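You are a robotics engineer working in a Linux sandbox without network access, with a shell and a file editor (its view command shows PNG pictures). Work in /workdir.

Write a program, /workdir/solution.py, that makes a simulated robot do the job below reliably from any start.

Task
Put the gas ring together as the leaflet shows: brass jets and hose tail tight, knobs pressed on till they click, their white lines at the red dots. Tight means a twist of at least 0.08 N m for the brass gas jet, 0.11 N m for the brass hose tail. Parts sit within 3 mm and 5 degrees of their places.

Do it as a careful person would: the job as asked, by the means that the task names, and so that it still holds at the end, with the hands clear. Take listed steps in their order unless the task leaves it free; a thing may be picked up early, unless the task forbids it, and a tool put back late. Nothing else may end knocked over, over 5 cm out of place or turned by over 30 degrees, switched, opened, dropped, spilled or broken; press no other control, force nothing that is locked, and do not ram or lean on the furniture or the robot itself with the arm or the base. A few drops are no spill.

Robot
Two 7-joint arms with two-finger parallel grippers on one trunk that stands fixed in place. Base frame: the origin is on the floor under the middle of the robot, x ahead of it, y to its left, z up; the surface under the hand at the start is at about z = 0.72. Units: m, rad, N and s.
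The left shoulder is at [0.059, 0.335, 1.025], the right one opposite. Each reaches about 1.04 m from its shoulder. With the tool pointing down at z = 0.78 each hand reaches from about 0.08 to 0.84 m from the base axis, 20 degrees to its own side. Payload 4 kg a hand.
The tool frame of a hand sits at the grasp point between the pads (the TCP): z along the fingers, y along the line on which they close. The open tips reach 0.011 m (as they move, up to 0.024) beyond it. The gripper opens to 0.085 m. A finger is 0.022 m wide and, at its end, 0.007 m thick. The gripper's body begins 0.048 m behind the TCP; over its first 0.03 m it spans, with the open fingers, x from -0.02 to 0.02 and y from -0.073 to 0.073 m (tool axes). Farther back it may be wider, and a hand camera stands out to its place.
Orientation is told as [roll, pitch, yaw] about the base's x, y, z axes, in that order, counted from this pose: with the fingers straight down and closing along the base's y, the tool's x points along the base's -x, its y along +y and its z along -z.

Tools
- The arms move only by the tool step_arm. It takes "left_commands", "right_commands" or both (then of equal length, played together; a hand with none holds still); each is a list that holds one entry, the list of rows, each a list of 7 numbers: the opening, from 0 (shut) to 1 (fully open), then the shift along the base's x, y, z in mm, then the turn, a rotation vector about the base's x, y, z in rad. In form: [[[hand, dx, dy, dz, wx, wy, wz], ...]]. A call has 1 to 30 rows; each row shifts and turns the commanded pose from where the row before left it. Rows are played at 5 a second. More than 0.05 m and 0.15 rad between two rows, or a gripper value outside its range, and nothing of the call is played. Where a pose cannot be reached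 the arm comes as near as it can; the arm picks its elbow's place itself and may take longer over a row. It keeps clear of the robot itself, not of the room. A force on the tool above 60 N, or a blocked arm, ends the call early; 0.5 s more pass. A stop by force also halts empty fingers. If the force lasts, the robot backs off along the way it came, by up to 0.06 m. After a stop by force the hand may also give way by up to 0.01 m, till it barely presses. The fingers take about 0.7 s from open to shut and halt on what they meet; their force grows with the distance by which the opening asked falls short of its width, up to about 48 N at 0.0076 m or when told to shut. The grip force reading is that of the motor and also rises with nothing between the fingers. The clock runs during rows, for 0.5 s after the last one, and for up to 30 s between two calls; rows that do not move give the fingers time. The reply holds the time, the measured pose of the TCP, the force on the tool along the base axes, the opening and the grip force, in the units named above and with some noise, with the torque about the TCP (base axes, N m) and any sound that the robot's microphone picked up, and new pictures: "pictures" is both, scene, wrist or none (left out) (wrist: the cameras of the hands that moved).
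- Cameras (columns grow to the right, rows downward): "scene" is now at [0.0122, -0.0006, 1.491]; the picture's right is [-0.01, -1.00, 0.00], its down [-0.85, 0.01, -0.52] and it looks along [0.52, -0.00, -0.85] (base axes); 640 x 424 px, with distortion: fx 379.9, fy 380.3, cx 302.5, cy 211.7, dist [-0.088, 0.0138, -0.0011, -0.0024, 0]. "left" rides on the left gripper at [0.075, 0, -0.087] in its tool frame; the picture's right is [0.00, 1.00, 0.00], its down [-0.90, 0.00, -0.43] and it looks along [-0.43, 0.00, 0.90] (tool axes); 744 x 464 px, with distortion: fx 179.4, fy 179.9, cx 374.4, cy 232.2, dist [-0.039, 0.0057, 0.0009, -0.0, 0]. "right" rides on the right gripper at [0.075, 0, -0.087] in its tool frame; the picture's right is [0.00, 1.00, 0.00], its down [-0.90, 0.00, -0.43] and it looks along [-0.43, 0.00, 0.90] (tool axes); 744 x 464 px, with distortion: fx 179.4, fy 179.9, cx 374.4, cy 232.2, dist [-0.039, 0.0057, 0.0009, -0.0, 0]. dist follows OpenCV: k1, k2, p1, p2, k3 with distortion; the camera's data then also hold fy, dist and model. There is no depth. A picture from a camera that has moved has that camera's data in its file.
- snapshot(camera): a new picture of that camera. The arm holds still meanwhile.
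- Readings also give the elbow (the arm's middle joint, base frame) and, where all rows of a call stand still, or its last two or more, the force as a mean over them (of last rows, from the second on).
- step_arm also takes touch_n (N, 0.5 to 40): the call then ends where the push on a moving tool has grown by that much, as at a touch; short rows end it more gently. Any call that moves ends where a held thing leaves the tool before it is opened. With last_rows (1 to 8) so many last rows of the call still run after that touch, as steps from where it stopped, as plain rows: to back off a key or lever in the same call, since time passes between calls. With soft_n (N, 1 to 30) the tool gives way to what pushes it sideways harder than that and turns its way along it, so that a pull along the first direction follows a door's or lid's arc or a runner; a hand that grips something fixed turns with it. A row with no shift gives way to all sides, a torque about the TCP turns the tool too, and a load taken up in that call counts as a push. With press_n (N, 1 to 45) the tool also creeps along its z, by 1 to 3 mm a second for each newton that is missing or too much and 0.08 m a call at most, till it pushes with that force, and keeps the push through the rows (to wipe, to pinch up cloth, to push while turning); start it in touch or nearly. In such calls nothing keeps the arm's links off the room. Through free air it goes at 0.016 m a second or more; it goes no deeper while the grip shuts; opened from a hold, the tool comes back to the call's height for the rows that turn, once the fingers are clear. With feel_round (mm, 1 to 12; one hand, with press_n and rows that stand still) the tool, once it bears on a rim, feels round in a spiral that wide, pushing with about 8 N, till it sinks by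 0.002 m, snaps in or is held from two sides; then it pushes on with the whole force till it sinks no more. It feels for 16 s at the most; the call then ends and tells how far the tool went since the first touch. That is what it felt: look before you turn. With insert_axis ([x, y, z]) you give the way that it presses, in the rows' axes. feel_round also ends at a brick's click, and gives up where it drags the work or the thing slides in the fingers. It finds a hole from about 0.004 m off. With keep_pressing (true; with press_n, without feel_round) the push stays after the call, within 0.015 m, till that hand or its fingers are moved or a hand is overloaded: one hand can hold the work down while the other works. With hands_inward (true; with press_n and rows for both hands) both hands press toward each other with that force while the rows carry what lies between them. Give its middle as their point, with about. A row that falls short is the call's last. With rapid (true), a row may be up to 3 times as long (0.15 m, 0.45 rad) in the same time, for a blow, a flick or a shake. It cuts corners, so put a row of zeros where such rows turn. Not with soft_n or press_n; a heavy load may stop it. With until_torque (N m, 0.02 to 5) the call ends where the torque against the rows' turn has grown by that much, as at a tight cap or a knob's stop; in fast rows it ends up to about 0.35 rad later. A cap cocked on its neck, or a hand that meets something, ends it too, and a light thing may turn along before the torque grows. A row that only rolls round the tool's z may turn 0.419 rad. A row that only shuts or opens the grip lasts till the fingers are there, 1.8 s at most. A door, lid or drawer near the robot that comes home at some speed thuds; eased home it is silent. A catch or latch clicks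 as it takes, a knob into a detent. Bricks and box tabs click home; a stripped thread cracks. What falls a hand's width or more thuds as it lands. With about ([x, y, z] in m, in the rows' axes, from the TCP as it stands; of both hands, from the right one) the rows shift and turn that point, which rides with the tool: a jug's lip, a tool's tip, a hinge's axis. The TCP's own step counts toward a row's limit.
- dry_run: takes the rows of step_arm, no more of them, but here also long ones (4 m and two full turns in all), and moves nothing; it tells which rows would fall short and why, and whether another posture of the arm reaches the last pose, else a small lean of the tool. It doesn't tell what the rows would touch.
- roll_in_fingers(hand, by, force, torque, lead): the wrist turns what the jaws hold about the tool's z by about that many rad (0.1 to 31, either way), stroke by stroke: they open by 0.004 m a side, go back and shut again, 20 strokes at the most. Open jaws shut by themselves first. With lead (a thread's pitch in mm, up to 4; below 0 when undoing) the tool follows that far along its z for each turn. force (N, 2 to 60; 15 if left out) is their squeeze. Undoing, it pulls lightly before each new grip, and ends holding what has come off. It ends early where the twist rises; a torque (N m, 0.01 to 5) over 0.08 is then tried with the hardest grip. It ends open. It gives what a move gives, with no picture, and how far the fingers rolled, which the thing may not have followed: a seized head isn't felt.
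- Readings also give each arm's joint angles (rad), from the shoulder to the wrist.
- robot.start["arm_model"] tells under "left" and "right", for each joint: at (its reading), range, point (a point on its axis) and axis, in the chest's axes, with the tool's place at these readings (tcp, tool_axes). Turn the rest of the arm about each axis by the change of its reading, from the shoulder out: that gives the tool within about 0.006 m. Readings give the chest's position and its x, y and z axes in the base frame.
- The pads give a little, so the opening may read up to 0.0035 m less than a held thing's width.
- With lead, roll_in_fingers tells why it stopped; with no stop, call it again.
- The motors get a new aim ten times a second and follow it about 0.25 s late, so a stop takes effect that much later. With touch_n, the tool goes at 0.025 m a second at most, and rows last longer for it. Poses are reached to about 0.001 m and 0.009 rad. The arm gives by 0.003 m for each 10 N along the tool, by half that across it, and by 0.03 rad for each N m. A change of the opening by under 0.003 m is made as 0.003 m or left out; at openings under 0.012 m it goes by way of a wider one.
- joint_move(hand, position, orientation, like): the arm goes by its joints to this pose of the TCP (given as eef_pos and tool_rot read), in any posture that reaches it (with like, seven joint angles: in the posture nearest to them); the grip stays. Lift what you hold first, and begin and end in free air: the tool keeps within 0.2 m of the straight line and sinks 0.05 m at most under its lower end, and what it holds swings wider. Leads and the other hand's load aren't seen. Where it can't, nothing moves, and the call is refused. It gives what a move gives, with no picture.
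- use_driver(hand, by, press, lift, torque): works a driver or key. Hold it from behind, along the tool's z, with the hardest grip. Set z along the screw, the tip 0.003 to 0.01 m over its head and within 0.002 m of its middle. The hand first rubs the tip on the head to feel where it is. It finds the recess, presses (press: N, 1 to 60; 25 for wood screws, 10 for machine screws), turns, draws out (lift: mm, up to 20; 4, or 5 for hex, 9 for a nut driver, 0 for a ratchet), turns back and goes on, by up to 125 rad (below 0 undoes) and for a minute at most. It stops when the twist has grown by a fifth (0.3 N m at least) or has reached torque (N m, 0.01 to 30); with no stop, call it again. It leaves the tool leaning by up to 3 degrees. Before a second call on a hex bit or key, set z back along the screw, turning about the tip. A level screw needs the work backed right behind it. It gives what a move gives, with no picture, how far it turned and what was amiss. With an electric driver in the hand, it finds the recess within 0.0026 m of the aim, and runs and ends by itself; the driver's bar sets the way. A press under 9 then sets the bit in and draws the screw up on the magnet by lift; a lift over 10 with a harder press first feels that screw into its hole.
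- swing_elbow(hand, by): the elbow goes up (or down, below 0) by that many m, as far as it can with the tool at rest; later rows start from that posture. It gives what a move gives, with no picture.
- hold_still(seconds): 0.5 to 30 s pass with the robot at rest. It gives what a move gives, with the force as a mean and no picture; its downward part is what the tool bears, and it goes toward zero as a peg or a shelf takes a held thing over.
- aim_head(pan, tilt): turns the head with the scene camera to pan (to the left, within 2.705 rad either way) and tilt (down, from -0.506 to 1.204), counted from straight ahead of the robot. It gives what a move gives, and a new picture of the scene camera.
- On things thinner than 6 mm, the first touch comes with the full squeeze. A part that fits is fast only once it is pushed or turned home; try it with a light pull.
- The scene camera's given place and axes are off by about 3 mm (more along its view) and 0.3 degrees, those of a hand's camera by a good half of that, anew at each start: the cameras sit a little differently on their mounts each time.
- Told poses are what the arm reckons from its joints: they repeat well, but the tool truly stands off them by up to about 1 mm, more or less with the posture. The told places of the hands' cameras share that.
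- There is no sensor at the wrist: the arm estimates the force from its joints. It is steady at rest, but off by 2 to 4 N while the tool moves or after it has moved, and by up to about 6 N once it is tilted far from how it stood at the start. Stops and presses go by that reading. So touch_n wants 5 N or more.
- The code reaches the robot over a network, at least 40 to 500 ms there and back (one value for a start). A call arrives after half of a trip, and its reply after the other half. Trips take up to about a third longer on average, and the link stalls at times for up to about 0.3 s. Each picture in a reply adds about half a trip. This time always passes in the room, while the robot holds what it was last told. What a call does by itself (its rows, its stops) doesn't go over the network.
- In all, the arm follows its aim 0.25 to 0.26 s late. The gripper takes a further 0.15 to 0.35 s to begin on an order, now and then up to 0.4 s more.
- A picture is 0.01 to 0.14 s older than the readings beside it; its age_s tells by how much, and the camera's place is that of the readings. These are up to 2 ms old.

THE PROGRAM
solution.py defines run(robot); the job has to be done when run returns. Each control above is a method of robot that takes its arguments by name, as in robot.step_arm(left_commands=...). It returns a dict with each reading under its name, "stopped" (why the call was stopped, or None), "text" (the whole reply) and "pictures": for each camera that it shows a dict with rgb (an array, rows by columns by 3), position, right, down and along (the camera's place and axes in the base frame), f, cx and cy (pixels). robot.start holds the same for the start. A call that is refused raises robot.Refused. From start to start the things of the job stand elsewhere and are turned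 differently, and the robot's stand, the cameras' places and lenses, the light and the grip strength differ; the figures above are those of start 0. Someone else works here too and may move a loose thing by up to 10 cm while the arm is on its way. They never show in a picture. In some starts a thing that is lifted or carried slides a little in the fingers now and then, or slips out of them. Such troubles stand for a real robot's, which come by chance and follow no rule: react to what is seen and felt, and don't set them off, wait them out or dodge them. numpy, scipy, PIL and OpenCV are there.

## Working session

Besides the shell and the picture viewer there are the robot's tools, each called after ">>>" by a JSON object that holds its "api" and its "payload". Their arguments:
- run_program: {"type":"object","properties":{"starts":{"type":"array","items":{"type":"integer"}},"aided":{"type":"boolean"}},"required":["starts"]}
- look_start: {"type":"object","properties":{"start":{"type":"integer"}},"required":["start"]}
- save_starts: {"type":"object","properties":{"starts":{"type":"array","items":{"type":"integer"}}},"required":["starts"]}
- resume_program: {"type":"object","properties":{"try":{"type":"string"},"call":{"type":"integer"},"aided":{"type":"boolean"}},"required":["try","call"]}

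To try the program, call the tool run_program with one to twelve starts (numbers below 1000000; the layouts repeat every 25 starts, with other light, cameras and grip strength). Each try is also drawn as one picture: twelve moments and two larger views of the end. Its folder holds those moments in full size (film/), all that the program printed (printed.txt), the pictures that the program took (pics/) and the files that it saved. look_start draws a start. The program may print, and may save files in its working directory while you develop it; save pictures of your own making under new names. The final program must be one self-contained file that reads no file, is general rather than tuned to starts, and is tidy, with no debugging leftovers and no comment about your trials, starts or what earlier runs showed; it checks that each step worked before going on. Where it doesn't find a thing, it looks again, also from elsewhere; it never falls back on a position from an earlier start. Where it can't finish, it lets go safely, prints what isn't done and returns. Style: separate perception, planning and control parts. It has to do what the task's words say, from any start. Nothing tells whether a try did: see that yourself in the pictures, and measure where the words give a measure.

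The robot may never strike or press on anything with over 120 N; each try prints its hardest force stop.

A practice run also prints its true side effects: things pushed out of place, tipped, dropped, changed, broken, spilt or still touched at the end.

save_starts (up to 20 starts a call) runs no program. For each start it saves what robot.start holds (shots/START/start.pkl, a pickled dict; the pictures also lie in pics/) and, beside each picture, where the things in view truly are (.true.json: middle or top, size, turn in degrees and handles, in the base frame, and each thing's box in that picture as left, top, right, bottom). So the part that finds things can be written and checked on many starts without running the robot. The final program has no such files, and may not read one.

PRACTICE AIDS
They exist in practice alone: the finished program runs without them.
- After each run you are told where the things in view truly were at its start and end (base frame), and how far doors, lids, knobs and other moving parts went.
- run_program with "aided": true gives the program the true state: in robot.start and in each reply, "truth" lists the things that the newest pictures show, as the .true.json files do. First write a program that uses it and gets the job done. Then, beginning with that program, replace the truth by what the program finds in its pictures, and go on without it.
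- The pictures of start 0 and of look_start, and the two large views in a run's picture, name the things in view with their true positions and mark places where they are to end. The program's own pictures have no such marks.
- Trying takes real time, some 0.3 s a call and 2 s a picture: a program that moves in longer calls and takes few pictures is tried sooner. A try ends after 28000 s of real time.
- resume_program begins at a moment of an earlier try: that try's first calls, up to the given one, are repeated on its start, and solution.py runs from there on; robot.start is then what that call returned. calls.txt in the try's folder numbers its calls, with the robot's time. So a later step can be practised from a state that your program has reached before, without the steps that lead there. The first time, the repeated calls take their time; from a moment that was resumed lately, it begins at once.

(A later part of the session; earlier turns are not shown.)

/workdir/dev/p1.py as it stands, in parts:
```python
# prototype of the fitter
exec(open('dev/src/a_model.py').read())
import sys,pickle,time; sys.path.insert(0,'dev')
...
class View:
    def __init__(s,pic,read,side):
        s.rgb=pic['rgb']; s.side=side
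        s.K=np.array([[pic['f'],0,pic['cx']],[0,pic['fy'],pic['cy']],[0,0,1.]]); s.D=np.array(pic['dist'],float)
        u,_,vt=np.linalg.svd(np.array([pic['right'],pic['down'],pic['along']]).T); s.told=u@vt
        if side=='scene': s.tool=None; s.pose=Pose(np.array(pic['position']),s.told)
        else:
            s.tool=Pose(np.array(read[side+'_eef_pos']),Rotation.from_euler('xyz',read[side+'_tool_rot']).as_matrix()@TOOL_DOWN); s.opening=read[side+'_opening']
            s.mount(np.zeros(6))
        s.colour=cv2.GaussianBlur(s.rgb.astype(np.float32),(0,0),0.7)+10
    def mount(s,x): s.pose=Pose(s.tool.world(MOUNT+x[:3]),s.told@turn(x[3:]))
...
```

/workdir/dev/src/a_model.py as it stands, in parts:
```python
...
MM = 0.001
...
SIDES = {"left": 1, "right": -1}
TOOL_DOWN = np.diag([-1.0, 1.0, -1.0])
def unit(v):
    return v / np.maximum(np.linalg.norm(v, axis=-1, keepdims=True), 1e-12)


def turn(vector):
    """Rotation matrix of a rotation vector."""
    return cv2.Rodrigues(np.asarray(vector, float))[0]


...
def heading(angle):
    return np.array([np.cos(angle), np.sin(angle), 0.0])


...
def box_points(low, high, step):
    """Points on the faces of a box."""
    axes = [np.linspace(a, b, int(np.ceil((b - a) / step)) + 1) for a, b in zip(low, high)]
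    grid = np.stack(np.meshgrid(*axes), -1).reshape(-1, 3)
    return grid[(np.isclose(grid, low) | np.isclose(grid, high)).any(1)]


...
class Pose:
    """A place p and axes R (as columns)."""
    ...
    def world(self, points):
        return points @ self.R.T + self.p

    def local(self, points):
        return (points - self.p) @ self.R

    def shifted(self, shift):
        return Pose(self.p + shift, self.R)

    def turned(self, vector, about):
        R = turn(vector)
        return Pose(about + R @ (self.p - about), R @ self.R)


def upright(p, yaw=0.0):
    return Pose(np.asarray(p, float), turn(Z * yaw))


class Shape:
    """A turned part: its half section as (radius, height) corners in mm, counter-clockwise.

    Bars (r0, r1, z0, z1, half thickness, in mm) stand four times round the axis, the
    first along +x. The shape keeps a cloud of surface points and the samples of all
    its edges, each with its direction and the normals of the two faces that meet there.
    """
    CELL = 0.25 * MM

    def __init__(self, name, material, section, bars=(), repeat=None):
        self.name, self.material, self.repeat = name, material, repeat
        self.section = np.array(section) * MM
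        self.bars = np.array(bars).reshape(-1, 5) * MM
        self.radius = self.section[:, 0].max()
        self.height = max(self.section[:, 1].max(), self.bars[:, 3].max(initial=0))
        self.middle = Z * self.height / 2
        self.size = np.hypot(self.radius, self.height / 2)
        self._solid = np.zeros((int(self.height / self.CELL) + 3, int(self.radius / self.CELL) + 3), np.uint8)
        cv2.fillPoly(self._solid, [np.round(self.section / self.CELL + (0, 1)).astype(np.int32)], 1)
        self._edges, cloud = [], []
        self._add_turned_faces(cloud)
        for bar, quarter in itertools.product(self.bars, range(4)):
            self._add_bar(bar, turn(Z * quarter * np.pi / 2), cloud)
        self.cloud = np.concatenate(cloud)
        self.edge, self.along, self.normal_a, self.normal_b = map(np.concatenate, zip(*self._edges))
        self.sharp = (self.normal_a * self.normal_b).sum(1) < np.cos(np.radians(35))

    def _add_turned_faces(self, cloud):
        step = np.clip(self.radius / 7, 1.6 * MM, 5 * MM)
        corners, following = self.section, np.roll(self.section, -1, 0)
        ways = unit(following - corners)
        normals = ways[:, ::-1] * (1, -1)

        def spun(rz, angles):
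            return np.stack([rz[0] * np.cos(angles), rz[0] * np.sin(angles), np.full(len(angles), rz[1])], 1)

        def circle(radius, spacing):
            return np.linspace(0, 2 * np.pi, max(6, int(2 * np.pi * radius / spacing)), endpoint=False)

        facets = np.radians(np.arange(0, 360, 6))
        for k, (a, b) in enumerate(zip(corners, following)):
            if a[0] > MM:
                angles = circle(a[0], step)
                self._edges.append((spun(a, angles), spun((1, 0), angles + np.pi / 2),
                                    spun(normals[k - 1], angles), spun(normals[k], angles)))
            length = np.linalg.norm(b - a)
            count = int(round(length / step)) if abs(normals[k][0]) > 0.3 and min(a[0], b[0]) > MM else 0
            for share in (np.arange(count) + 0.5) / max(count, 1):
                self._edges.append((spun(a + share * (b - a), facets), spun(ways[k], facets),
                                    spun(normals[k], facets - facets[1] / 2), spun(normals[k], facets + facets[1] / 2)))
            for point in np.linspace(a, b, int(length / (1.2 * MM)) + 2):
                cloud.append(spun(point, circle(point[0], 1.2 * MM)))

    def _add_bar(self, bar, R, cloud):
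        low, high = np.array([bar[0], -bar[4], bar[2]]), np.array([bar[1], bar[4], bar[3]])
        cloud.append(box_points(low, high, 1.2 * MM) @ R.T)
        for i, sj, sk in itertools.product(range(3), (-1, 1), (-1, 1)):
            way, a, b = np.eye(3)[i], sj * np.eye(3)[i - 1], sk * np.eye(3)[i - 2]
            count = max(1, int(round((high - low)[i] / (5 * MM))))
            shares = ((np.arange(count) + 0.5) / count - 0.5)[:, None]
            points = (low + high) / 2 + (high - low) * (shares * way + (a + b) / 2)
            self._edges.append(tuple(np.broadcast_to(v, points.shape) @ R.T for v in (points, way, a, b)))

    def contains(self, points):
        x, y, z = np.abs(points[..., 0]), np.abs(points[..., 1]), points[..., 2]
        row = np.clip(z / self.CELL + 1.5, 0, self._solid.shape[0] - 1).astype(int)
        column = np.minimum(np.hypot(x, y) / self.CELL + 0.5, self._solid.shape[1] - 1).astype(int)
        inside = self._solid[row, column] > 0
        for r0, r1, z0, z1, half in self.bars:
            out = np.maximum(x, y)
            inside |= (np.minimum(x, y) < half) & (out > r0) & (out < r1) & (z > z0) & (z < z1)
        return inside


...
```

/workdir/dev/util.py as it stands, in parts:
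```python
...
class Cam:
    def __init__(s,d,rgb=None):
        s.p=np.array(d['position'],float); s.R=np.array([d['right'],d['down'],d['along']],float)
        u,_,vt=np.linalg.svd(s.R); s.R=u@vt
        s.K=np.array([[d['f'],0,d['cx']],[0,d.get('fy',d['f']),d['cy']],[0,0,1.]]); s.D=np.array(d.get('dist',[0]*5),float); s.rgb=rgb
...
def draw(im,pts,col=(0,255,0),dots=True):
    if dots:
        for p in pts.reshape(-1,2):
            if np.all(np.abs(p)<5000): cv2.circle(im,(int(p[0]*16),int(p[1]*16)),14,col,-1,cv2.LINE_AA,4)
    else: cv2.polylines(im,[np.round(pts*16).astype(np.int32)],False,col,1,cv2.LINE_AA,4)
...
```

View /workdir/dev/v/a.png

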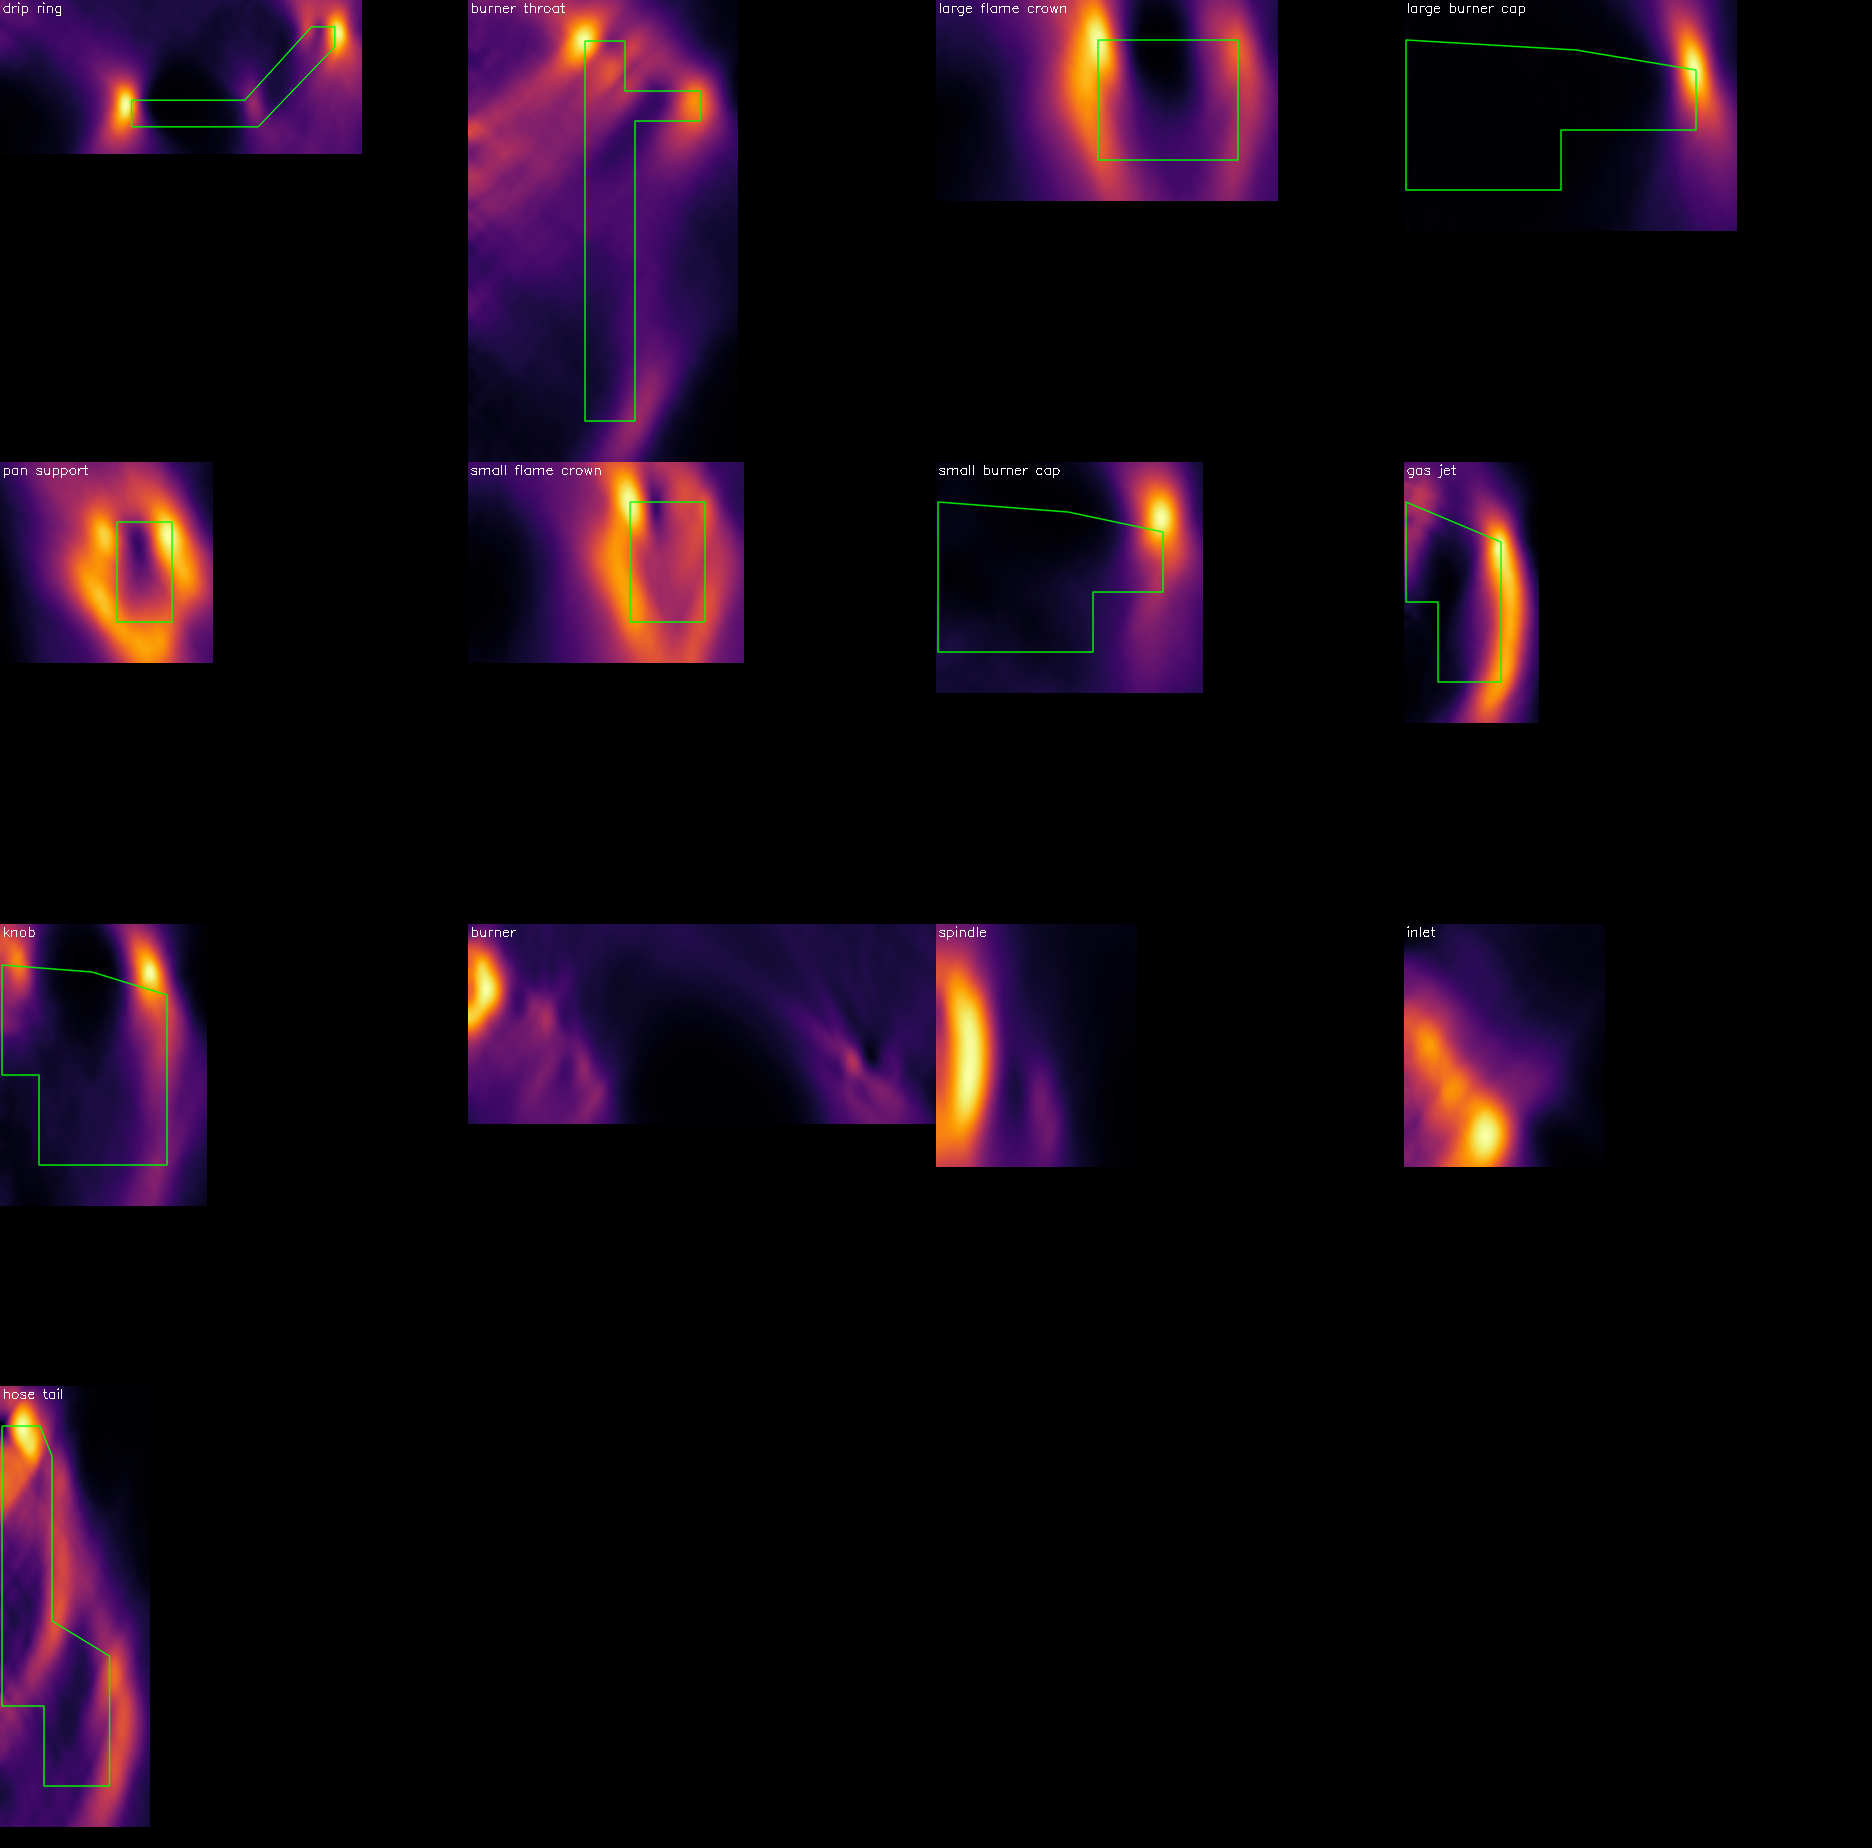

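```bash
cd /workdir && python - <<'EOF'
s=open('dev/src/a_model.py').read()
i=s.index('class Shape:')
s=s[:i]+'''class Shape:
    """A solid made of a turned section and of boxes, all given in mm.

    The section lists (radius, height) corners counter-clockwise; a box is a pair of opposite
    corners. The shape keeps a cloud of surface points and samples of all its edges, each with
    its direction and the normals of the two faces that meet there. `repeat` is the turn about
    the axis after which it looks the same again (None: any turn).
    """
    CELL = 0.25 * MM
    GRAIN = 1.3 * MM

    def __init__(self, name, material, section=(), boxes=(), repeat=None):
        self.name, self.material, self.repeat = name, material, repeat
        self.section = np.reshape(section, (-1, 2)) * MM
        self.boxes = np.sort(np.reshape(boxes, (-1, 2, 3)), 1) * MM
        self.radius, turned_height = self.section.max(0, initial=0)
        self.height = self.boxes[..., 2].max(initial=turned_height)
        self.middle = Z * self.height / 2
        self.size = np.hypot(np.abs(self.boxes[..., :2]).max(initial=self.radius), self.height / 2)
        self._solid = np.zeros((int(turned_height / self.CELL) + 4, int(self.radius / self.CELL) + 3), np.uint8)
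        self._edges, self._cloud = [], []
        if len(self.section):
            self._add_section()
        for low, high in self.boxes:
            self._add_box(low, high)
        self.cloud = np.concatenate(self._cloud)
        _, first = np.unique(np.round(self.cloud / (self.size / 10)), axis=0, return_index=True)
        self.sparse = self.cloud[first]
        self.edge, self.along, self.normal_a, self.normal_b = map(np.concatenate, zip(*self._edges))
        self.sharp = (self.normal_a * self.normal_b).sum(1) < np.cos(np.radians(35))

    def _add_section(self):
        cv2.fillPoly(self._solid, [np.round(self.section / self.CELL + (0, 1)).astype(np.int32)], 1)
        step = np.clip(self.radius / 7, 1.6 * MM, 6 * MM)
        following = np.roll(self.section, -1, 0)
        ways = unit(following - self.section)
        normals = ways[:, ::-1] * (1, -1)
        facets, half_facet = np.radians(np.arange(0, 360, 6)), np.radians(3)

        def spun(rz, angles):
            return np.stack([rz[0] * np.cos(angles), rz[0] * np.sin(angles), np.full(len(angles), rz[1])], 1)

        def circle(radius, spacing):
            return np.linspace(0, 2 * np.pi, max(8, int(2 * np.pi * radius / spacing)), endpoint=False)

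        for k, (a, b) in enumerate(zip(self.section, following)):
            length = np.linalg.norm(b - a)
            if a[0] > MM:
                angles = circle(a[0], step)
                self._edges.append((spun(a, angles), spun((1, 0), angles + np.pi / 2),
                                    spun(normals[k - 1], angles), spun(normals[k], angles)))
            if normals[k][0] > 0.3 and a[0] > MM:
                count = max(1, round(length / step))
                for share in (np.arange(count) + 0.5) / count:
                    self._edges.append((spun(a + share * (b - a), facets), spun(ways[k], facets),
                                        spun(normals[k], facets - half_facet), spun(normals[k], facets + half_facet)))
            for point in np.linspace(a, b, int(length / self.GRAIN) + 2):
                self._cloud.append(spun(point, circle(point[0], self.GRAIN)))

    def _add_box(self, low, high):
        self._cloud.append(box_points(low, high, self.GRAIN))
        for i, side_a, side_b in itertools.product(range(3), (-1, 1), (-1, 1)):
            way, a, b = np.eye(3)[i], side_a * np.eye(3)[i - 1], side_b * np.eye(3)[i - 2]
            count = max(1, round((high - low)[i] / (self.size / 13)))
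            shares = ((np.arange(count) + 0.5) / count - 0.5)[:, None]
            points = (low + high) / 2 + (high - low) * (shares * way + (a + b) / 2)
            self._edges.append([np.broadcast_to(v, points.shape) for v in (points, way, a, b)])

    def contains(self, points):
        x, y, z = np.moveaxis(points, -1, 0)
        row = np.clip(z / self.CELL + 1.5, 0, self._solid.shape[0] - 1).astype(int)
        column = np.minimum(np.sqrt(x * x + y * y) / self.CELL + 0.5, self._solid.shape[1] - 1).astype(int)
        inside = self._solid[row, column] > 0
        for low, high in self.boxes:
            inside |= (x > low[0]) & (x < high[0]) & (y > low[1]) & (y < high[1]) & (z > low[2]) & (z < high[2])
        return inside


def four_times(boxes):
    """The boxes and their copies a quarter, a half and three quarters of a turn round z."""
    return [np.array(box) @ turn(Z * k * np.pi / 2).T for k in range(4) for box in boxes]


# The parts, each with z up as it is fitted and its foot at z = 0. The knob's line points along +x.
JET = Shape("gas jet", "brass", [(3.2, 0), (9.5, 0), (9.5, 13.5), (1.1, 18), (0, 18), (0, 8), (3.2, 8)])
TAIL = Shape("hose tail", "brass", [(4.2, 0), (11, 0), (11, 12.5), (5.2, 16.5), (5.2, 32), (3.8, 36), (0, 36),
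                                    (0, 8), (4.2, 8)])
KNOB = Shape("knob", "dark", [(3.5, 0), (16.5, 0), (14.8, 18.8), (0, 20), (0, 9), (3.5, 9)], repeat=2 * np.pi)
DISH = Shape("drip ring", "steel", [(18.6, 0), (39, 0), (50.2, 12.5), (50.2, 15), (46, 15), (37.6, 3.5), (18.6, 3.5)])
THROAT = Shape("burner throat", "dark", [(11.5, 0), (16.5, 0), (16.5, 30), (22.8, 30), (22.8, 33), (15.5, 33),
                                         (15.5, 38), (11.5, 38)])
LARGE_CROWN = Shape("large flame crown", "brass", [(16, 0), (30, 0), (30, 12), (16, 12)])
SMALL_CROWN = Shape("small flame crown", "brass", [(16, 0), (23.5, 0), (23.5, 12), (16, 12)])
LARGE_CAP = Shape("large burner cap", "dark", [(0, 0), (15.5, 0), (15.5, 6), (29, 6), (29, 12.5), (0, 15)])
SMALL_CAP = Shape("small burner cap", "dark", [(0, 0), (15.5, 0), (15.5, 6), (22.5, 6), (22.5, 12.5), (0, 15)])
SUPPORT = Shape("pan support", "dark", [(65.8, 0), (72, 0), (72, 9.5), (65.8, 9.5)],
                four_times([[(66, -3, 9.5), (72, 3, 56)], [(34, -3, 56), (72, 3, 66)]]), repeat=np.pi / 2)
INVENTORY = {JET: 2, TAIL: 1, KNOB: 2, DISH: 2, THROAT: 2, LARGE_CROWN: 1, SMALL_CROWN: 1,
             LARGE_CAP: 1, SMALL_CAP: 1, SUPPORT: 2}

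# The stove's frame lies in the middle of its top plate, x away from the knobs, y to the left.
STOVE_CASE = Shape("stove", "white", boxes=[[(-102, -180, -42), (102, 180, 0)]])
BURNER_POST = Shape("post", "steel", [(0, 0), (18, 0), (18, 4), (11, 4), (11, 14), (3, 14), (3, 21), (0, 21)])
BURNER_RIM = Shape("rim", "white", [(58, 0), (64.5, 0), (64.5, 5.5), (58, 5.5)])
SPINDLE = Shape("spindle", "steel", [(0, 0), (10.5, 0), (10.5, 3), (3.5, 3), (3.5, 12), (0, 12)])
INLET = Shape("inlet", "brass", [(0, 0), (8.5, 0), (8.5, 5), (4, 5), (4, 12), (0, 12)])
BURNER_AT = {side: np.array([24, 97 * sign, 0]) * MM for side, sign in SIDES.items()}
SPINDLE_AT = {side: np.array([-75, 48.5 * sign, 0]) * MM for side, sign in SIDES.items()}
INLET_AT = np.array([82, 0, 0]) * MM
RED_DOTS = np.array([at + 26 * MM * Y for at in SPINDLE_AT.values()])
STOVE_HEIGHT = 42 * MM

# The board under the stove, the table under the board, and the leaflet that leans behind.
BOARD = Shape("board", "wood", boxes=[[(-145, -440, -10), (145, 440, 0)]])
BOARD_HEIGHT = 10 * MM
TABLE_HALF_WIDTH = 0.6
TABLE_MARGIN = 0.05
LEAFLET = Shape("leaflet", "white", boxes=[[(0, -210, 0), (2, 210, 297)]])
LEAFLET_LEAN = np.radians(26.5)
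ROUGH_TABLE_Z = 0.72


@dataclass(eq=False)
class Body:
    """A shape where it was last seen. `score` tells how well its outline met the pictures."""
    shape: Shape
    pose: Pose
    score: float = 1.0
    fitted: bool = False

    @property
    def middle(self):
        return self.pose.world(self.shape.middle)


def stove_bodies(stove):
    pieces = [(STOVE_CASE, np.zeros(3)), (INLET, INLET_AT)]
    for side in SIDES:
        pieces += [(BURNER_POST, BURNER_AT[side]), (BURNER_RIM, BURNER_AT[side]), (SPINDLE, SPINDLE_AT[side])]
    return [Body(shape, stove @ upright(at)) for shape, at in pieces]


def tip_reach(width):
    """How far the fingertips stand beyond the TCP at this opening: they swing on their links."""
    return 0.011 + np.sqrt(0.0575 ** 2 - (0.037 - (0.085 - width) / 2) ** 2) - 0.044


def hand_pieces(width):
    """The fingers and the palm as prisms: (half width along x, corners in the tool's y and z)."""
    gap, tip = width / 2, tip_reach(width)
    knuckle = 0.062 + 0.26 * gap
    finger = [(0.011, [(gap, tip), (gap + 0.007, tip), (gap + 0.013, tip - 0.006), (gap + 0.013, tip - 0.04),
                       (gap, tip - 0.04)]),
              (0.02, [(gap, tip - 0.038), (gap + 0.013, tip - 0.036), (0.022, -0.085), (0.004, -0.085)]),
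              (0.014, [(gap + 0.01, tip - 0.034), (gap + 0.03, tip - 0.038), (knuckle, -0.062), (knuckle, -0.1),
                       (0.02, -0.1)])]
    pieces = [(half, np.array(corners) * (sign, 1)) for half, corners in finger for sign in (1, -1)]
    return pieces + [(0.02, np.array([(-0.02, -0.048), (0.02, -0.048), (0.04, -0.075), (-0.04, -0.075)]))]


def prism_points(half, corners, step):
    """Points on the sides of a prism along x."""
    rim = np.concatenate([np.linspace(a, b, int(np.linalg.norm(b - a) / step) + 2)[:-1]
                          for a, b in zip(corners, np.roll(corners, -1, 0))])
    return np.concatenate([np.insert(rim, 0, x, 1) for x in np.linspace(-half, half, int(2 * half / step) + 2)])


class Terrain:
    """A height map of everything solid on the bench."""
    CELL = 1.5 * MM
    LOW, HIGH = np.array([0.2, -0.9]), np.array([1.2, 0.9])

    def __init__(self, floor, bodies=()):
        """`floor` is a level, or another terrain to build on."""
        size = np.ceil((self.HIGH - self.LOW) / self.CELL).astype(int)
        self.top = floor.top.copy() if isinstance(floor, Terrain) else np.full(size, floor, np.float32)
        self._grown = {0: self.top}
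        for body in bodies:
            points = body.pose.world(body.shape.cloud)
            np.maximum.at(self.top, self._cells(points), points[:, 2].astype(np.float32))

    def _cells(self, points):
        return tuple(np.clip((points[..., k] - self.LOW[k]) / self.CELL, 0, self.top.shape[k] - 1).astype(int)
                     for k in (0, 1))

    def height(self, points, margin=0.0):
        """The highest solid within `margin` of each point's place in plan."""
        reach = int(round(margin / self.CELL))
        if reach not in self._grown:
            disc = cv2.getStructuringElement(cv2.MORPH_ELLIPSE, (2 * reach + 1,) * 2)
            self._grown[reach] = cv2.dilate(self.top, disc)
        return self._grown[reach][self._cells(points)]

    def gap(self, points, margin=0.0):
        """The least height of a set of points (the last but one axis) over the terrain."""
        return (points[..., 2] - self.height(points, margin)).min(-1)

    def shows(self, points, eye):
        """Which points have a free line to the eye."""
        steps = np.geomspace(0.006, 0.12, 16)[:, None]
        return self.gap(points[..., None, :] + steps * unit(eye - points)[..., None, :]) > -2 * MM

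    def rest(self, shape, pose):
        """The pose moved up or down till the shape stands on the terrain."""
        return pose.shifted(-Z * self.gap(pose.world(shape.sparse)))
'''
open('dev/src/a_model.py','w').write(s)
EOF
cat > dev/src/b_perception.py <<'EOF'


# ======================================================================================
# Perception
# ======================================================================================

CAMERA_AT = np.array([0.075, 0.0, -0.087])
# From relative changes of red, green and blue to changes of brightness, yellowness and redness.
COLOUR_AXES = np.float32([[0.3, 0.5, 0.2], [0.9, 0.9, -1.8], [1.5, -1.5, 0.0]]).T
# How a material differs from what lies around it, in brightness and yellowness.
MATERIAL_CONTRAST = {"brass": (0.0, 1.0), "dark": (-0.6, -0.6), "steel": (0.0, -1.0)}
ANY_MOVE = np.eye(6)
FLAT_MOVE = ANY_MOVE[:, [0, 1, 5]]


class View:
    """A picture with the place of its camera. A hand's camera hangs on the tool's reading."""

    def __init__(self, picture, tool=None, opening=0.0, mount=np.zeros(6)):
        self.colour = cv2.GaussianBlur(np.asarray(picture["rgb"], np.float32)[..., :3], (0, 0), 0.7) + 10
        self.focal = np.array([picture["f"], picture.get("fy", picture["f"])])
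        self.centre = np.array([picture["cx"], picture["cy"]])
        self.lens = np.array(picture.get("dist", np.zeros(5)), float)
        u, _, vt = np.linalg.svd(np.array([picture["right"], picture["down"], picture["along"]]).T)
        self.pose = Pose(np.array(picture["position"], float), u @ vt)
        self.told_axes, self.tool = self.pose.R, tool
        self.blind = np.zeros(self.colour.shape[:2], np.uint8)
        if tool is not None:
            self.set_mount(mount)
            for half, corners in hand_pieces(np.clip(opening, 0, 0.085)):
                outline = self.project(tool.world(prism_points(half, corners, 0.01)))
                cv2.fillConvexPoly(self.blind, cv2.convexHull(np.round(outline).astype(np.int32)), 1)
        self.blind[[0, -1]] = self.blind[:, [0, -1]] = 1
        self.blind = cv2.dilate(self.blind, np.ones((7, 7), np.uint8))

    def set_mount(self, mount):
        """Applies a correction of the camera's seat: a shift in tool axes, then a turn."""
        self.pose = Pose(self.tool.world(CAMERA_AT + mount[:3]), self.told_axes @ turn(mount[3:]))

    def project(self, points):
        x, y, z = np.moveaxis(self.pose.local(points), -1, 0)
        z = np.maximum(z, np.sqrt(x * x + y * y) / 3 + 1e-9)
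        x, y = x / z, y / z
        k1, k2, p1, p2, k3 = self.lens
        r2 = x * x + y * y
        scale = 1 + r2 * (k1 + r2 * (k2 + r2 * k3)) + 2 * (p1 * y + p2 * x)
        return np.stack([x * scale + p2 * r2, y * scale + p1 * r2], -1) * self.focal + self.centre

    def sees(self, points, terrain=None):
        """Which points lie in the picture and are hidden neither by the hand nor by the terrain."""
        column, row = np.moveaxis(np.round(self.project(points)).astype(int), -1, 0)
        rows, columns = self.blind.shape
        seen = self.blind[np.clip(row, 0, rows - 1), np.clip(column, 0, columns - 1)] == 0
        return seen if terrain is None else seen & terrain.shows(points, self.pose.p)

    def sample(self, grid):
        """The colours at a two-dimensional array of points."""
        return cv2.remap(self.colour, self.project(grid).astype(np.float32), None, cv2.INTER_LINEAR,
                         borderMode=cv2.BORDER_REPLICATE)

    def pixel_size(self, points):
        return np.linalg.norm(points - self.pose.p, axis=-1) / self.focal[0]


def level_grid(low, high, z, step):
    x, y = np.meshgrid(np.arange(low[0], high[0], step), np.arange(low[1], high[1], step), indexing="ij")
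    return np.dstack([x, y, np.full(x.shape, z)])


def peaks(response, spacing, count):
    """Indices of the strongest local maxima above zero."""
    found = np.argwhere((response == ndimage.maximum_filter(response, spacing)) & (response > 0))
    return [tuple(k) for k in sorted(found, key=lambda k: -response[tuple(k)])[:count]]


# ---------------------------------------------------------------- the stove and its red dots

def red_dots(view, low, high, z, count=6):
    """Small red spots on white that lie on the level z within a rectangle."""
    step = 0.5 * MM if max(np.subtract(high, low)[:2]) < 0.1 else 1.5 * MM
    grid = level_grid(low, high, z, step)
    colour = view.sample(grid)
    red = (colour[..., 0] - colour[..., 1]) / ndimage.gaussian_filter(colour[..., 1], 5 * MM / step)
    spot, around = ndimage.gaussian_filter(red, 1.5 * MM / step), ndimage.gaussian_filter(red, 6 * MM / step)
    dots = []
    for k in peaks((spot - around - 0.04) * view.sees(grid), int(10 * MM / step), count):
        centre = grid[k]
        for _ in range(2):
            patch = level_grid(centre - 8.5 * MM, centre + 8.6 * MM, z, 0.5 * MM)
            distance, rgb = np.linalg.norm(patch - centre, axis=2), view.sample(patch)
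            rim = rgb[np.abs(distance - 7.5 * MM) < MM]
            white = np.median(rim, 0)
            weight = rgb[..., 0] / white[0] - rgb[..., 1] / white[1]
            weight = np.clip(weight - 0.3 * weight.max(), 0, None) * (distance < 7 * MM) + 1e-9
            centre = np.tensordot(weight, patch, 2) / weight.sum()
        plain = white[2] > 0.72 * white[0] and np.percentile(rim[:, 1], 10) > 0.7 * white[1]
        if plain and view.sees(patch[distance < 5 * MM]).all():
            dots.append(centre)
    return dots


def stove_from_dots(left, right):
    yaw = np.arctan2(right[0] - left[0], left[1] - right[1])
    return upright((left + right) / 2 - turn(Z * yaw) @ RED_DOTS.mean(0), yaw)


def find_stove(views, z):
    """The stove's pose from its pair of red dots anywhere on the bench, or None."""
    spacing, poses = np.linalg.norm(RED_DOTS[0] - RED_DOTS[1]), []
    for view in views:
        dots = red_dots(view, view.pose.p - 0.35, view.pose.p + 0.35, z, 12)
        poses += [stove_from_dots(a, b) for a, b in itertools.permutations(dots, 2)
                  if a[1] - b[1] > spacing / 2 and abs(np.linalg.norm(a - b) - spacing) < 0.006]
    if not poses:
        return None
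    return max(poses, key=lambda pose: sum(np.linalg.norm(pose.p - other.p) < 0.015 for other in poses))


def dot_near(view, place, reach=0.012):
    dots = red_dots(view, place - reach, place + reach, place[2], 1)
    return dots[0] if dots else None


def track_stove(view, stove, terrain):
    """The stove's pose as this view shows it: unchanged where no dot is in sight, None where it is gone."""
    places = stove.world(RED_DOTS)
    ring = np.array([heading(a) for a in np.arange(8) * np.pi / 4]) * 0.008
    shown = [view.sees(place + ring, terrain).all() and view.pixel_size(place) < 1.5 * MM for place in places]
    dots = [dot_near(view, place) if is_shown else None for place, is_shown in zip(places, shown)]
    shifts = [dot - place for dot, place in zip(dots, places) if dot is not None]
    if len(shifts) == 2:
        return stove_from_dots(*dots)
    if shifts:
        return stove.shifted(shifts[0])
    return None if any(shown) else stove


def calibrate(views, stove):
    """A hand camera's seat, and the stove's pose as that arm sees it, from views of the dots."""
    places = stove.world(RED_DOTS)
    sightings = [(view, k, dot_near(view, places[k])) for view in views for k in (0, 1)]
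    sightings = [(view, k, view.project(dot)) for view, k, dot in sightings if dot is not None]
    if len(sightings) < 6:
        return None

    def dots_of(x):
        return upright(stove.p + x[6:9] * MM, stove.yaw + x[9] * 0.01)

    def misses(x):
        for view in views:
            view.set_mount(x[:6] * MM)
        dots = dots_of(x).world(RED_DOTS)
        pixels = [(view.project(dots[k]) - pixel) / 0.2 for view, k, pixel in sightings]
        return np.concatenate(pixels + [x[:3] / 1.2, x[3:6] / 2])

    solution = least_squares(misses, np.zeros(10), loss="soft_l1").x
    misses(solution)
    return solution[:6] * MM, dots_of(solution)


# ---------------------------------------------------------------- outlines

def outline(shape, pose, view, terrain):
    """The edge samples that a view shows: points, outward normals, and which bound the silhouette."""
    rays = pose.local(view.pose.p) - shape.edge
    front_a, front_b = (shape.normal_a * rays).sum(1) > 0, (shape.normal_b * rays).sum(1) > 0
    k = np.flatnonzero((front_a != front_b) | (front_a & shape.sharp))
    rays, outward = unit(rays[k]), unit(shape.normal_a[k] + shape.normal_b[k])
    normals = unit(np.cross(shape.along[k], rays))
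    normals *= np.sign((normals * outward).sum(1))[:, None]
    start = (shape.edge[k] + 0.5 * MM * outward)[:, None]
    along_ray = np.linspace(MM, 2 * shape.size, 24)[:, None] * rays[:, None]
    points = pose.world(shape.edge[k])
    shown = ~shape.contains(start + along_ray).any(1) & view.sees(points, terrain)
    outer = (front_a != front_b)[k] & ~shape.contains(start - along_ray).any(1)
    return points[shown], normals[shown] @ pose.R.T, outer[shown]


def edge_profiles(shape, pose, view, terrain, span):
    """How likely the picture has the shape's edge at each offset across each outline sample."""
    points, normals, outer = outline(shape, pose, view, terrain)
    if len(points) < 4:
        return None
    pixel = view.pixel_size(points)
    offsets = np.maximum(1.6 * span, 3 * pixel)[:, None] * np.linspace(-1, 1, 25)
    colour = view.sample(points[:, None] + offsets[..., None] * normals[:, None])
    colour = (colour / colour.mean(1, keepdims=True)) @ COLOUR_AXES
    slope = (colour[:, 2:] - colour[:, :-2]) * (pixel / (offsets[:, 2] - offsets[:, 0]))[:, None, None]
    if shape.material in MATERIAL_CONTRAST:
        wrong_way = (slope[..., :2] * MATERIAL_CONTRAST[shape.material] > 0) & outer[:, None, None]
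        slope[..., :2] *= np.where(wrong_way, 0.35, 1)
    strength = np.linalg.norm(slope, axis=2) + 1e-6
    likely = (strength / strength.max(1, keepdims=True)) ** 4 * strength / (strength + 0.05)
    return points, normals, outer, pixel, offsets[:, 1:-1], likely


def fit(shape, pose, views, terrain=None, moves=ANY_MOVE, spans=(6, 3, 1.5, 1)):
    """Moves the shape till its outlines lie on the edges in all views. Spans are search widths in mm."""
    score = 0.0
    for span in np.array(spans) * MM:
        found = [p for p in (edge_profiles(shape, pose, view, terrain, span) for view in views) if p]
        if not found:
            return Body(shape, pose, 0.0)
        points, normals, outer, pixel, offsets, likely = map(np.concatenate, zip(*found))
        middle = pose.world(shape.middle)
        effect = np.hstack([normals, np.cross(points - middle, normals) / shape.size]) @ moves
        trust = np.where(outer, 1, 0.5) * (MM / pixel) ** 2
        step = np.zeros(moves.shape[1])
        for narrowing in (1, 0.8, 0.6, 0.5):
            width = np.maximum(span * narrowing, 0.7 * pixel)[:, None]
            pull = likely * np.exp(-0.5 * ((offsets - (effect @ step)[:, None]) / width) ** 2) + 1e-12
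            wanted, weight = (pull * offsets).sum(1) / pull.sum(1), trust * pull.max(1)
            normal = effect.T @ (effect * weight[:, None]) + 0.002 * weight.sum() * np.eye(len(step))
            step = np.linalg.solve(normal, effect.T @ (weight * wanted))
        step = moves @ step
        pose = pose.turned(step[3:] / shape.size, middle).shifted(step[:3])
        counted = np.where(outer, 1, 0.3)
        score = (counted * pull.max(1)).sum() / (counted.sum() + 10)
    return Body(shape, pose, score)


def best_views(shape, pose, views, terrain, count):
    """The views that show most of a shape from nearest."""
    points = pose.world(shape.sparse[::len(shape.sparse) // 40])
    worth = [view.sees(points, terrain).mean() ** 2 / view.pixel_size(pose.p) for view in views]
    return [views[k] for k in np.argsort(worth)[::-1][:count] if worth[k] > 0.1 * max(worth)]


def with_spin(shape, pose, views):
    """The pose turned about its axis so that the knob's white line or the support's arms match."""
    if shape is KNOB:
        marks, sign = np.linspace((0.004, 0, 0.0202), (0.013, 0, 0.0196), 10), 1
    elif shape is SUPPORT:
        marks, sign = np.concatenate([np.linspace(*box, 8) for box in shape.boxes]), -1
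    else:
        return pose, 0.0
    angles = np.arange(0, shape.repeat, np.radians(1))
    grid = pose.world(np.array([marks @ turn(Z * angle).T for angle in angles]))
    total, weight = np.zeros(len(angles)), np.full(len(angles), 1e-9)
    for view in views:
        brightness = np.log(view.sample(grid).mean(2))
        shown = view.sees(grid) / view.pixel_size(pose.p) ** 2
        total += (shown * (brightness - np.median(brightness, 0))).sum(1)
        weight += shown.sum(1)
    match = sign * total / weight
    match -= ndimage.gaussian_filter1d(match, 25, mode="wrap")
    match = ndimage.gaussian_filter1d(match, 4 if shape is KNOB else 2, mode="wrap")
    return pose @ upright(np.zeros(3), angles[match.argmax()]), match.max()


# ---------------------------------------------------------------- finding parts

def contrast_map(views, grid, terrain):
    """Brightness and yellowness on a level, against the surroundings, averaged over the views."""
    total, weight = np.zeros(grid.shape[:2] + (2,)), np.full(grid.shape[:2], 1e-9)
    for view in views:
        pixel = view.pixel_size(grid)
        shown = view.sees(grid) & (pixel < 2.6 * MM) & (terrain.height(grid) < grid[..., 2])
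        shown[shown] = terrain.shows(grid[shown], view.pose.p)
        if shown.sum() < 100:
            continue
        colour = np.log(view.sample(grid)) @ COLOUR_AXES[:, :2]
        plain = shown.astype(np.float32)
        for _ in range(2):
            around = cv2.blur(colour * plain[..., None], (55, 55)) / (cv2.blur(plain, (55, 55))[..., None] + 1e-6)
            plain = (shown / (1 + ((colour - around) ** 2).sum(2) / 0.1)).astype(np.float32)
        share = shown / (pixel / MM) ** 3
        total += share[..., None] * np.clip(colour - around, -1, 1)
        weight += share
    return total / (weight[..., None] + 0.02)


def likely_places(shape, contrast, grid, count):
    """Where the shape's ground plan best matches the contrast of its material."""
    step = grid[1, 0, 0] - grid[0, 0, 0]
    reach = int((shape.radius + 0.012) / step)
    radius = np.hypot(*np.mgrid[-reach:reach + 1, -reach:reach + 1]) * step
    hole = shape.section[:, 0].min() if shape.radius > 1.5 * shape.height or shape is SUPPORT else 0
    inside = (radius >= hole) & (radius <= shape.radius)
    outside = ~inside & (radius < shape.radius + 0.012) & (radius > hole - 0.012)
    kernel = inside / inside.sum() - outside / outside.sum()
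    response = cv2.filter2D(contrast @ MATERIAL_CONTRAST[shape.material], -1, kernel)
    return [grid[k] for k in peaks(response - 0.03, int(0.018 / step), count)]


def likely_stances(shape):
    """Ways in which a part may stand: upright, propped up, lying or upside down."""
    tilts = [(0, 1), (8 if shape is SUPPORT else 25, 6)]
    if shape.height > shape.radius:
        tilts.append((100 if shape is TAIL else 85, 12))
    tilts.append((180, 1))
    return [turn(heading(2 * np.pi * k / count) * np.radians(tilt)) for tilt, count in tilts for k in range(count)]


def recognise(shape, place, views, terrain):
    """The best pose of a shape with its middle near `place`, from all stances."""
    views = best_views(shape, terrain.rest(shape, upright(place)), views, terrain, 6)
    trials = []
    for R in likely_stances(shape):
        pose, _ = with_spin(shape, terrain.rest(shape, Pose(place - R @ shape.middle, R)), views)
        trials.append(fit(shape, pose, views[:3], terrain, spans=(7, 3)))
    trials.sort(key=lambda body: -body.score)
    finals = [fit(shape, with_spin(shape, body.pose, views)[0], views, terrain, spans=(4, 2, 1, 1)) for body in trials[:4]]
    return max(finals, key=lambda body: body.score)
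EOF
cat > dev/P.py <<'EOF'
# dev helpers on top of the sources
import sys,pickle,time,glob,os; sys.path.insert(0,'/workdir/dev')
for f in sorted(glob.glob('/workdir/dev/src/*.py')): exec(compile(open(f).read(),f,'exec'))
import util
np.set_printoptions(precision=2,suppress=True,linewidth=200)
def mkview(e,mount=np.zeros(6),bias=np.zeros(3)):
    h=e['hand']; r=e['read']
    if h=='scene': v=View(e['pic'])
    else: v=View(e['pic'],Pose(np.array(r[h+'_eef_pos'])-bias,Rotation.from_euler('xyz',r[h+'_tool_rot']).as_matrix()@TOOL_DOWN),r[h+'_opening'],mount)
    v.tag=e['tag']; v.side=h; v.rgb=e['pic']['rgb']; return v
def shape_of(t): return ([s for s in INVENTORY if s.name in t['name']] or [None])[0]
def load(path,verbose=False):
    L=pickle.load(open(path,'rb')); T={}
    for e in L:
        for t in e['truth'] or []:
            if 'size' in t: T[(t['name'],tuple(t['centre']))]=t
    V=[mkview(e) for e in L]; st=find_stove([v for v in V if v.tag=='survey0'],.772); cal={}
    for h in SIDES: cal[h]=calibrate([v for v in V if v.side==h and v.tag=='cal'],st)
    if verbose: print('stove',st.p*1000,[(h,c[0]*1000,c[1].p*1000,round(np.degrees(c[1].yaw),2)) for h,c in cal.items()])
    st=cal['left'][1]
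    V=[mkview(e,cal[e['hand']][0],cal[e['hand']][1].p-st.p) if e['hand'] in cal else mkview(e) for e in L]
    board=Body(BOARD,st@upright([-.038,0,-STOVE_HEIGHT])); ter=Terrain(st.p[2]-STOVE_HEIGHT-BOARD_HEIGHT,[board]+stove_bodies(st))
    return V,[t for t in T.values() if shape_of(t)],st,ter,T
def cam(s):
    c=util.Cam.__new__(util.Cam); c.p=s.pose.p; c.R=s.pose.R.T; c.K=np.array([[s.focal[0],0,s.centre[0]],[0,s.focal[1],s.centre[1]],[0,0,1]]); c.D=s.lens; c.rgb=getattr(s,'rgb',None)
    if c.rgb is None: c.rgb=np.clip(s.colour-10,0,255).astype(np.uint8)
    return c
def overlay(b,v,ter=None,px=200,pad=.008,txt=None):
    im,pr=util.view(cam(v),b.middle,b.shape.size+pad,px,gam=.8); P,n,outer=outline(b.shape,b.pose,v,ter)
    util.draw(im,pr(P[outer]),(0,255,0)); util.draw(im,pr(P[~outer]),(255,0,255))
    if txt: cv2.putText(im,txt,(2,12),0,.42,(255,255,255))
    return im
EOF
cat > dev/t1.py <<'EOF'
exec(open('dev/P.py').read())
ims=[]
for s in sys.argv[1:]:
    t0=time.time(); V,T,st,ter,_=load(f'runs/011_start{s}/log.pkl',True); V=[v for v in V if v.tag.startswith('survey') or v.tag=='cal']; t1=time.time()
    grid=level_grid((.44,st.p[1]-.57),(.92,st.p[1]+.57),.74,.002); C=contrast_map(V,grid,ter); print('load %.1f map %.1f'%(t1-t0,time.time()-t1))
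    ims.append(np.clip(128+np.dstack([-C[...,1],C[...,0],C[...,1]])*150,0,255).astype(np.uint8)[::-1,::-1])
    for sh in INVENTORY:
        pl=likely_places(sh,C,grid,14); out=[]
        for t in T:
            if shape_of(t) is sh:
                d=[np.linalg.norm(p[:2]-t['centre'][:2]) for p in pl]; out.append((int(np.argmin(d)),round(float(min(d))*1000,1)))
        print(sh.name,out,end='; ')
    print()
util.grid(ims,2,'dev/v/a.png')
EOF
python dev/t1.py 0 4 17 19
```

```text
stove [692.51  45.05 772.  ] [('left', array([ 0.67, -0.66, -2.1 ,  0.44, -0.1 ,  0.06]), array([692.97,  43.15, 772.22]), np.float64(-0.04)), ('right', array([-1.69,  1.59,  0.22, -0.69,  1.07,  0.09]), array([693.67,  43.56, 773.45]), np.float64(-0.11))]
load 0.8 map 1.3
gas jet [(1, 2.1), (0, 2.1)]; hose tail [(2, 8.0)]; knob [(1, 0.1), (2, 1.0)]; drip ring [(1, 2.1), (0, 1.9)]; burner throat [(1, 10.5), (4, 3.0)]; large flame crown [(0, 1.0)]; small flame crown [(1, 2.7)]; large burner cap [(0, 1.5)]; small burner cap [(0, 1.3)]; pan support [(0, 2.1), (1, 5.2)]; 
stove [694.35 -52.99 772.  ] [('left', array([ 2.88, -0.1 , -2.35,  0.29,  0.5 ,  0.21]), array([692.94, -56.52, 771.88]), np.float64(-0.03)), ('right', array([0.37, 0.36, 0.12, 0.41, 1.09, 0.45]), array([693.37, -56.98, 772.54]), np.float64(0.02))]
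load 0.8 map 1.4
gas jet [(0, 1.8), (2, 2.5)]; hose tail [(0, 11.7)]; knob [(1, 2.1), (2, 1.1)]; drip ring [(1, 2.5), (0, 0.5)]; burner throat [(0, 8.7), (2, 9.0)]; large flame crown [(0, 2.7)]; small flame crown [(0, 4.6)]; large burner cap [(0, 2.7)]; small burner cap [(1, 1.5)]; pan support [(0, 3.4), (1, 3.6)]; 
stove [690.3   42.56 772.  ] [('left', array([-2.64, -0.13, -0.95, -0.42,  0.08,  0.12]), array([693.06,  43.21, 772.12]), np.float64(0.0)), ('right', array([-0.28,  0.05, -0.98, -0.58, -0.01, -0.17]), array([693.36,  42.47, 771.55]), np.float64(-0.27))]
load 0.6 map 1.3
gas jet [(2, 6.3), (0, 2.4)]; hose tail [(1, 10.9)]; knob [(3, 1.0), (1, 1.6)]; drip ring [(0, 1.6), (1, 1.2)]; burner throat [(2, 7.7), (3, 9.0)]; large flame crown [(0, 4.3)]; small flame crown [(0, 3.9)]; large burner cap [(0, 1.0)]; small burner cap [(0, 3.4)]; pan support [(1, 3.4), (0, 3.4)]; 
stove [693.15  45.26 772.  ] [('left', array([ 0.94, -1.13, -0.52, -0.05, -0.05, -0.03]), array([692.92,  43.18, 772.38]), np.float64(0.02)), ('right', array([-0.48,  0.7 ,  1.28, -0.09,  1.12,  0.63]), array([691.59,  42.88, 771.49]), np.float64(0.14))]
load 0.6 map 1.4
gas jet [(1, 1.0), (2, 7.9)]; hose tail [(0, 9.0)]; knob [(1, 1.0), (2, 1.0)]; drip ring [(0, 2.4), (1, 2.1)]; burner throat [(3, 10.8), (2, 8.1)]; large flame crown [(0, 3.8)]; small flame crown [(0, 2.7)]; large burner cap [(1, 1.3)]; small burner cap [(0, 1.3)]; pan support [(0, 1.3), (1, 2.4)]; 
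```

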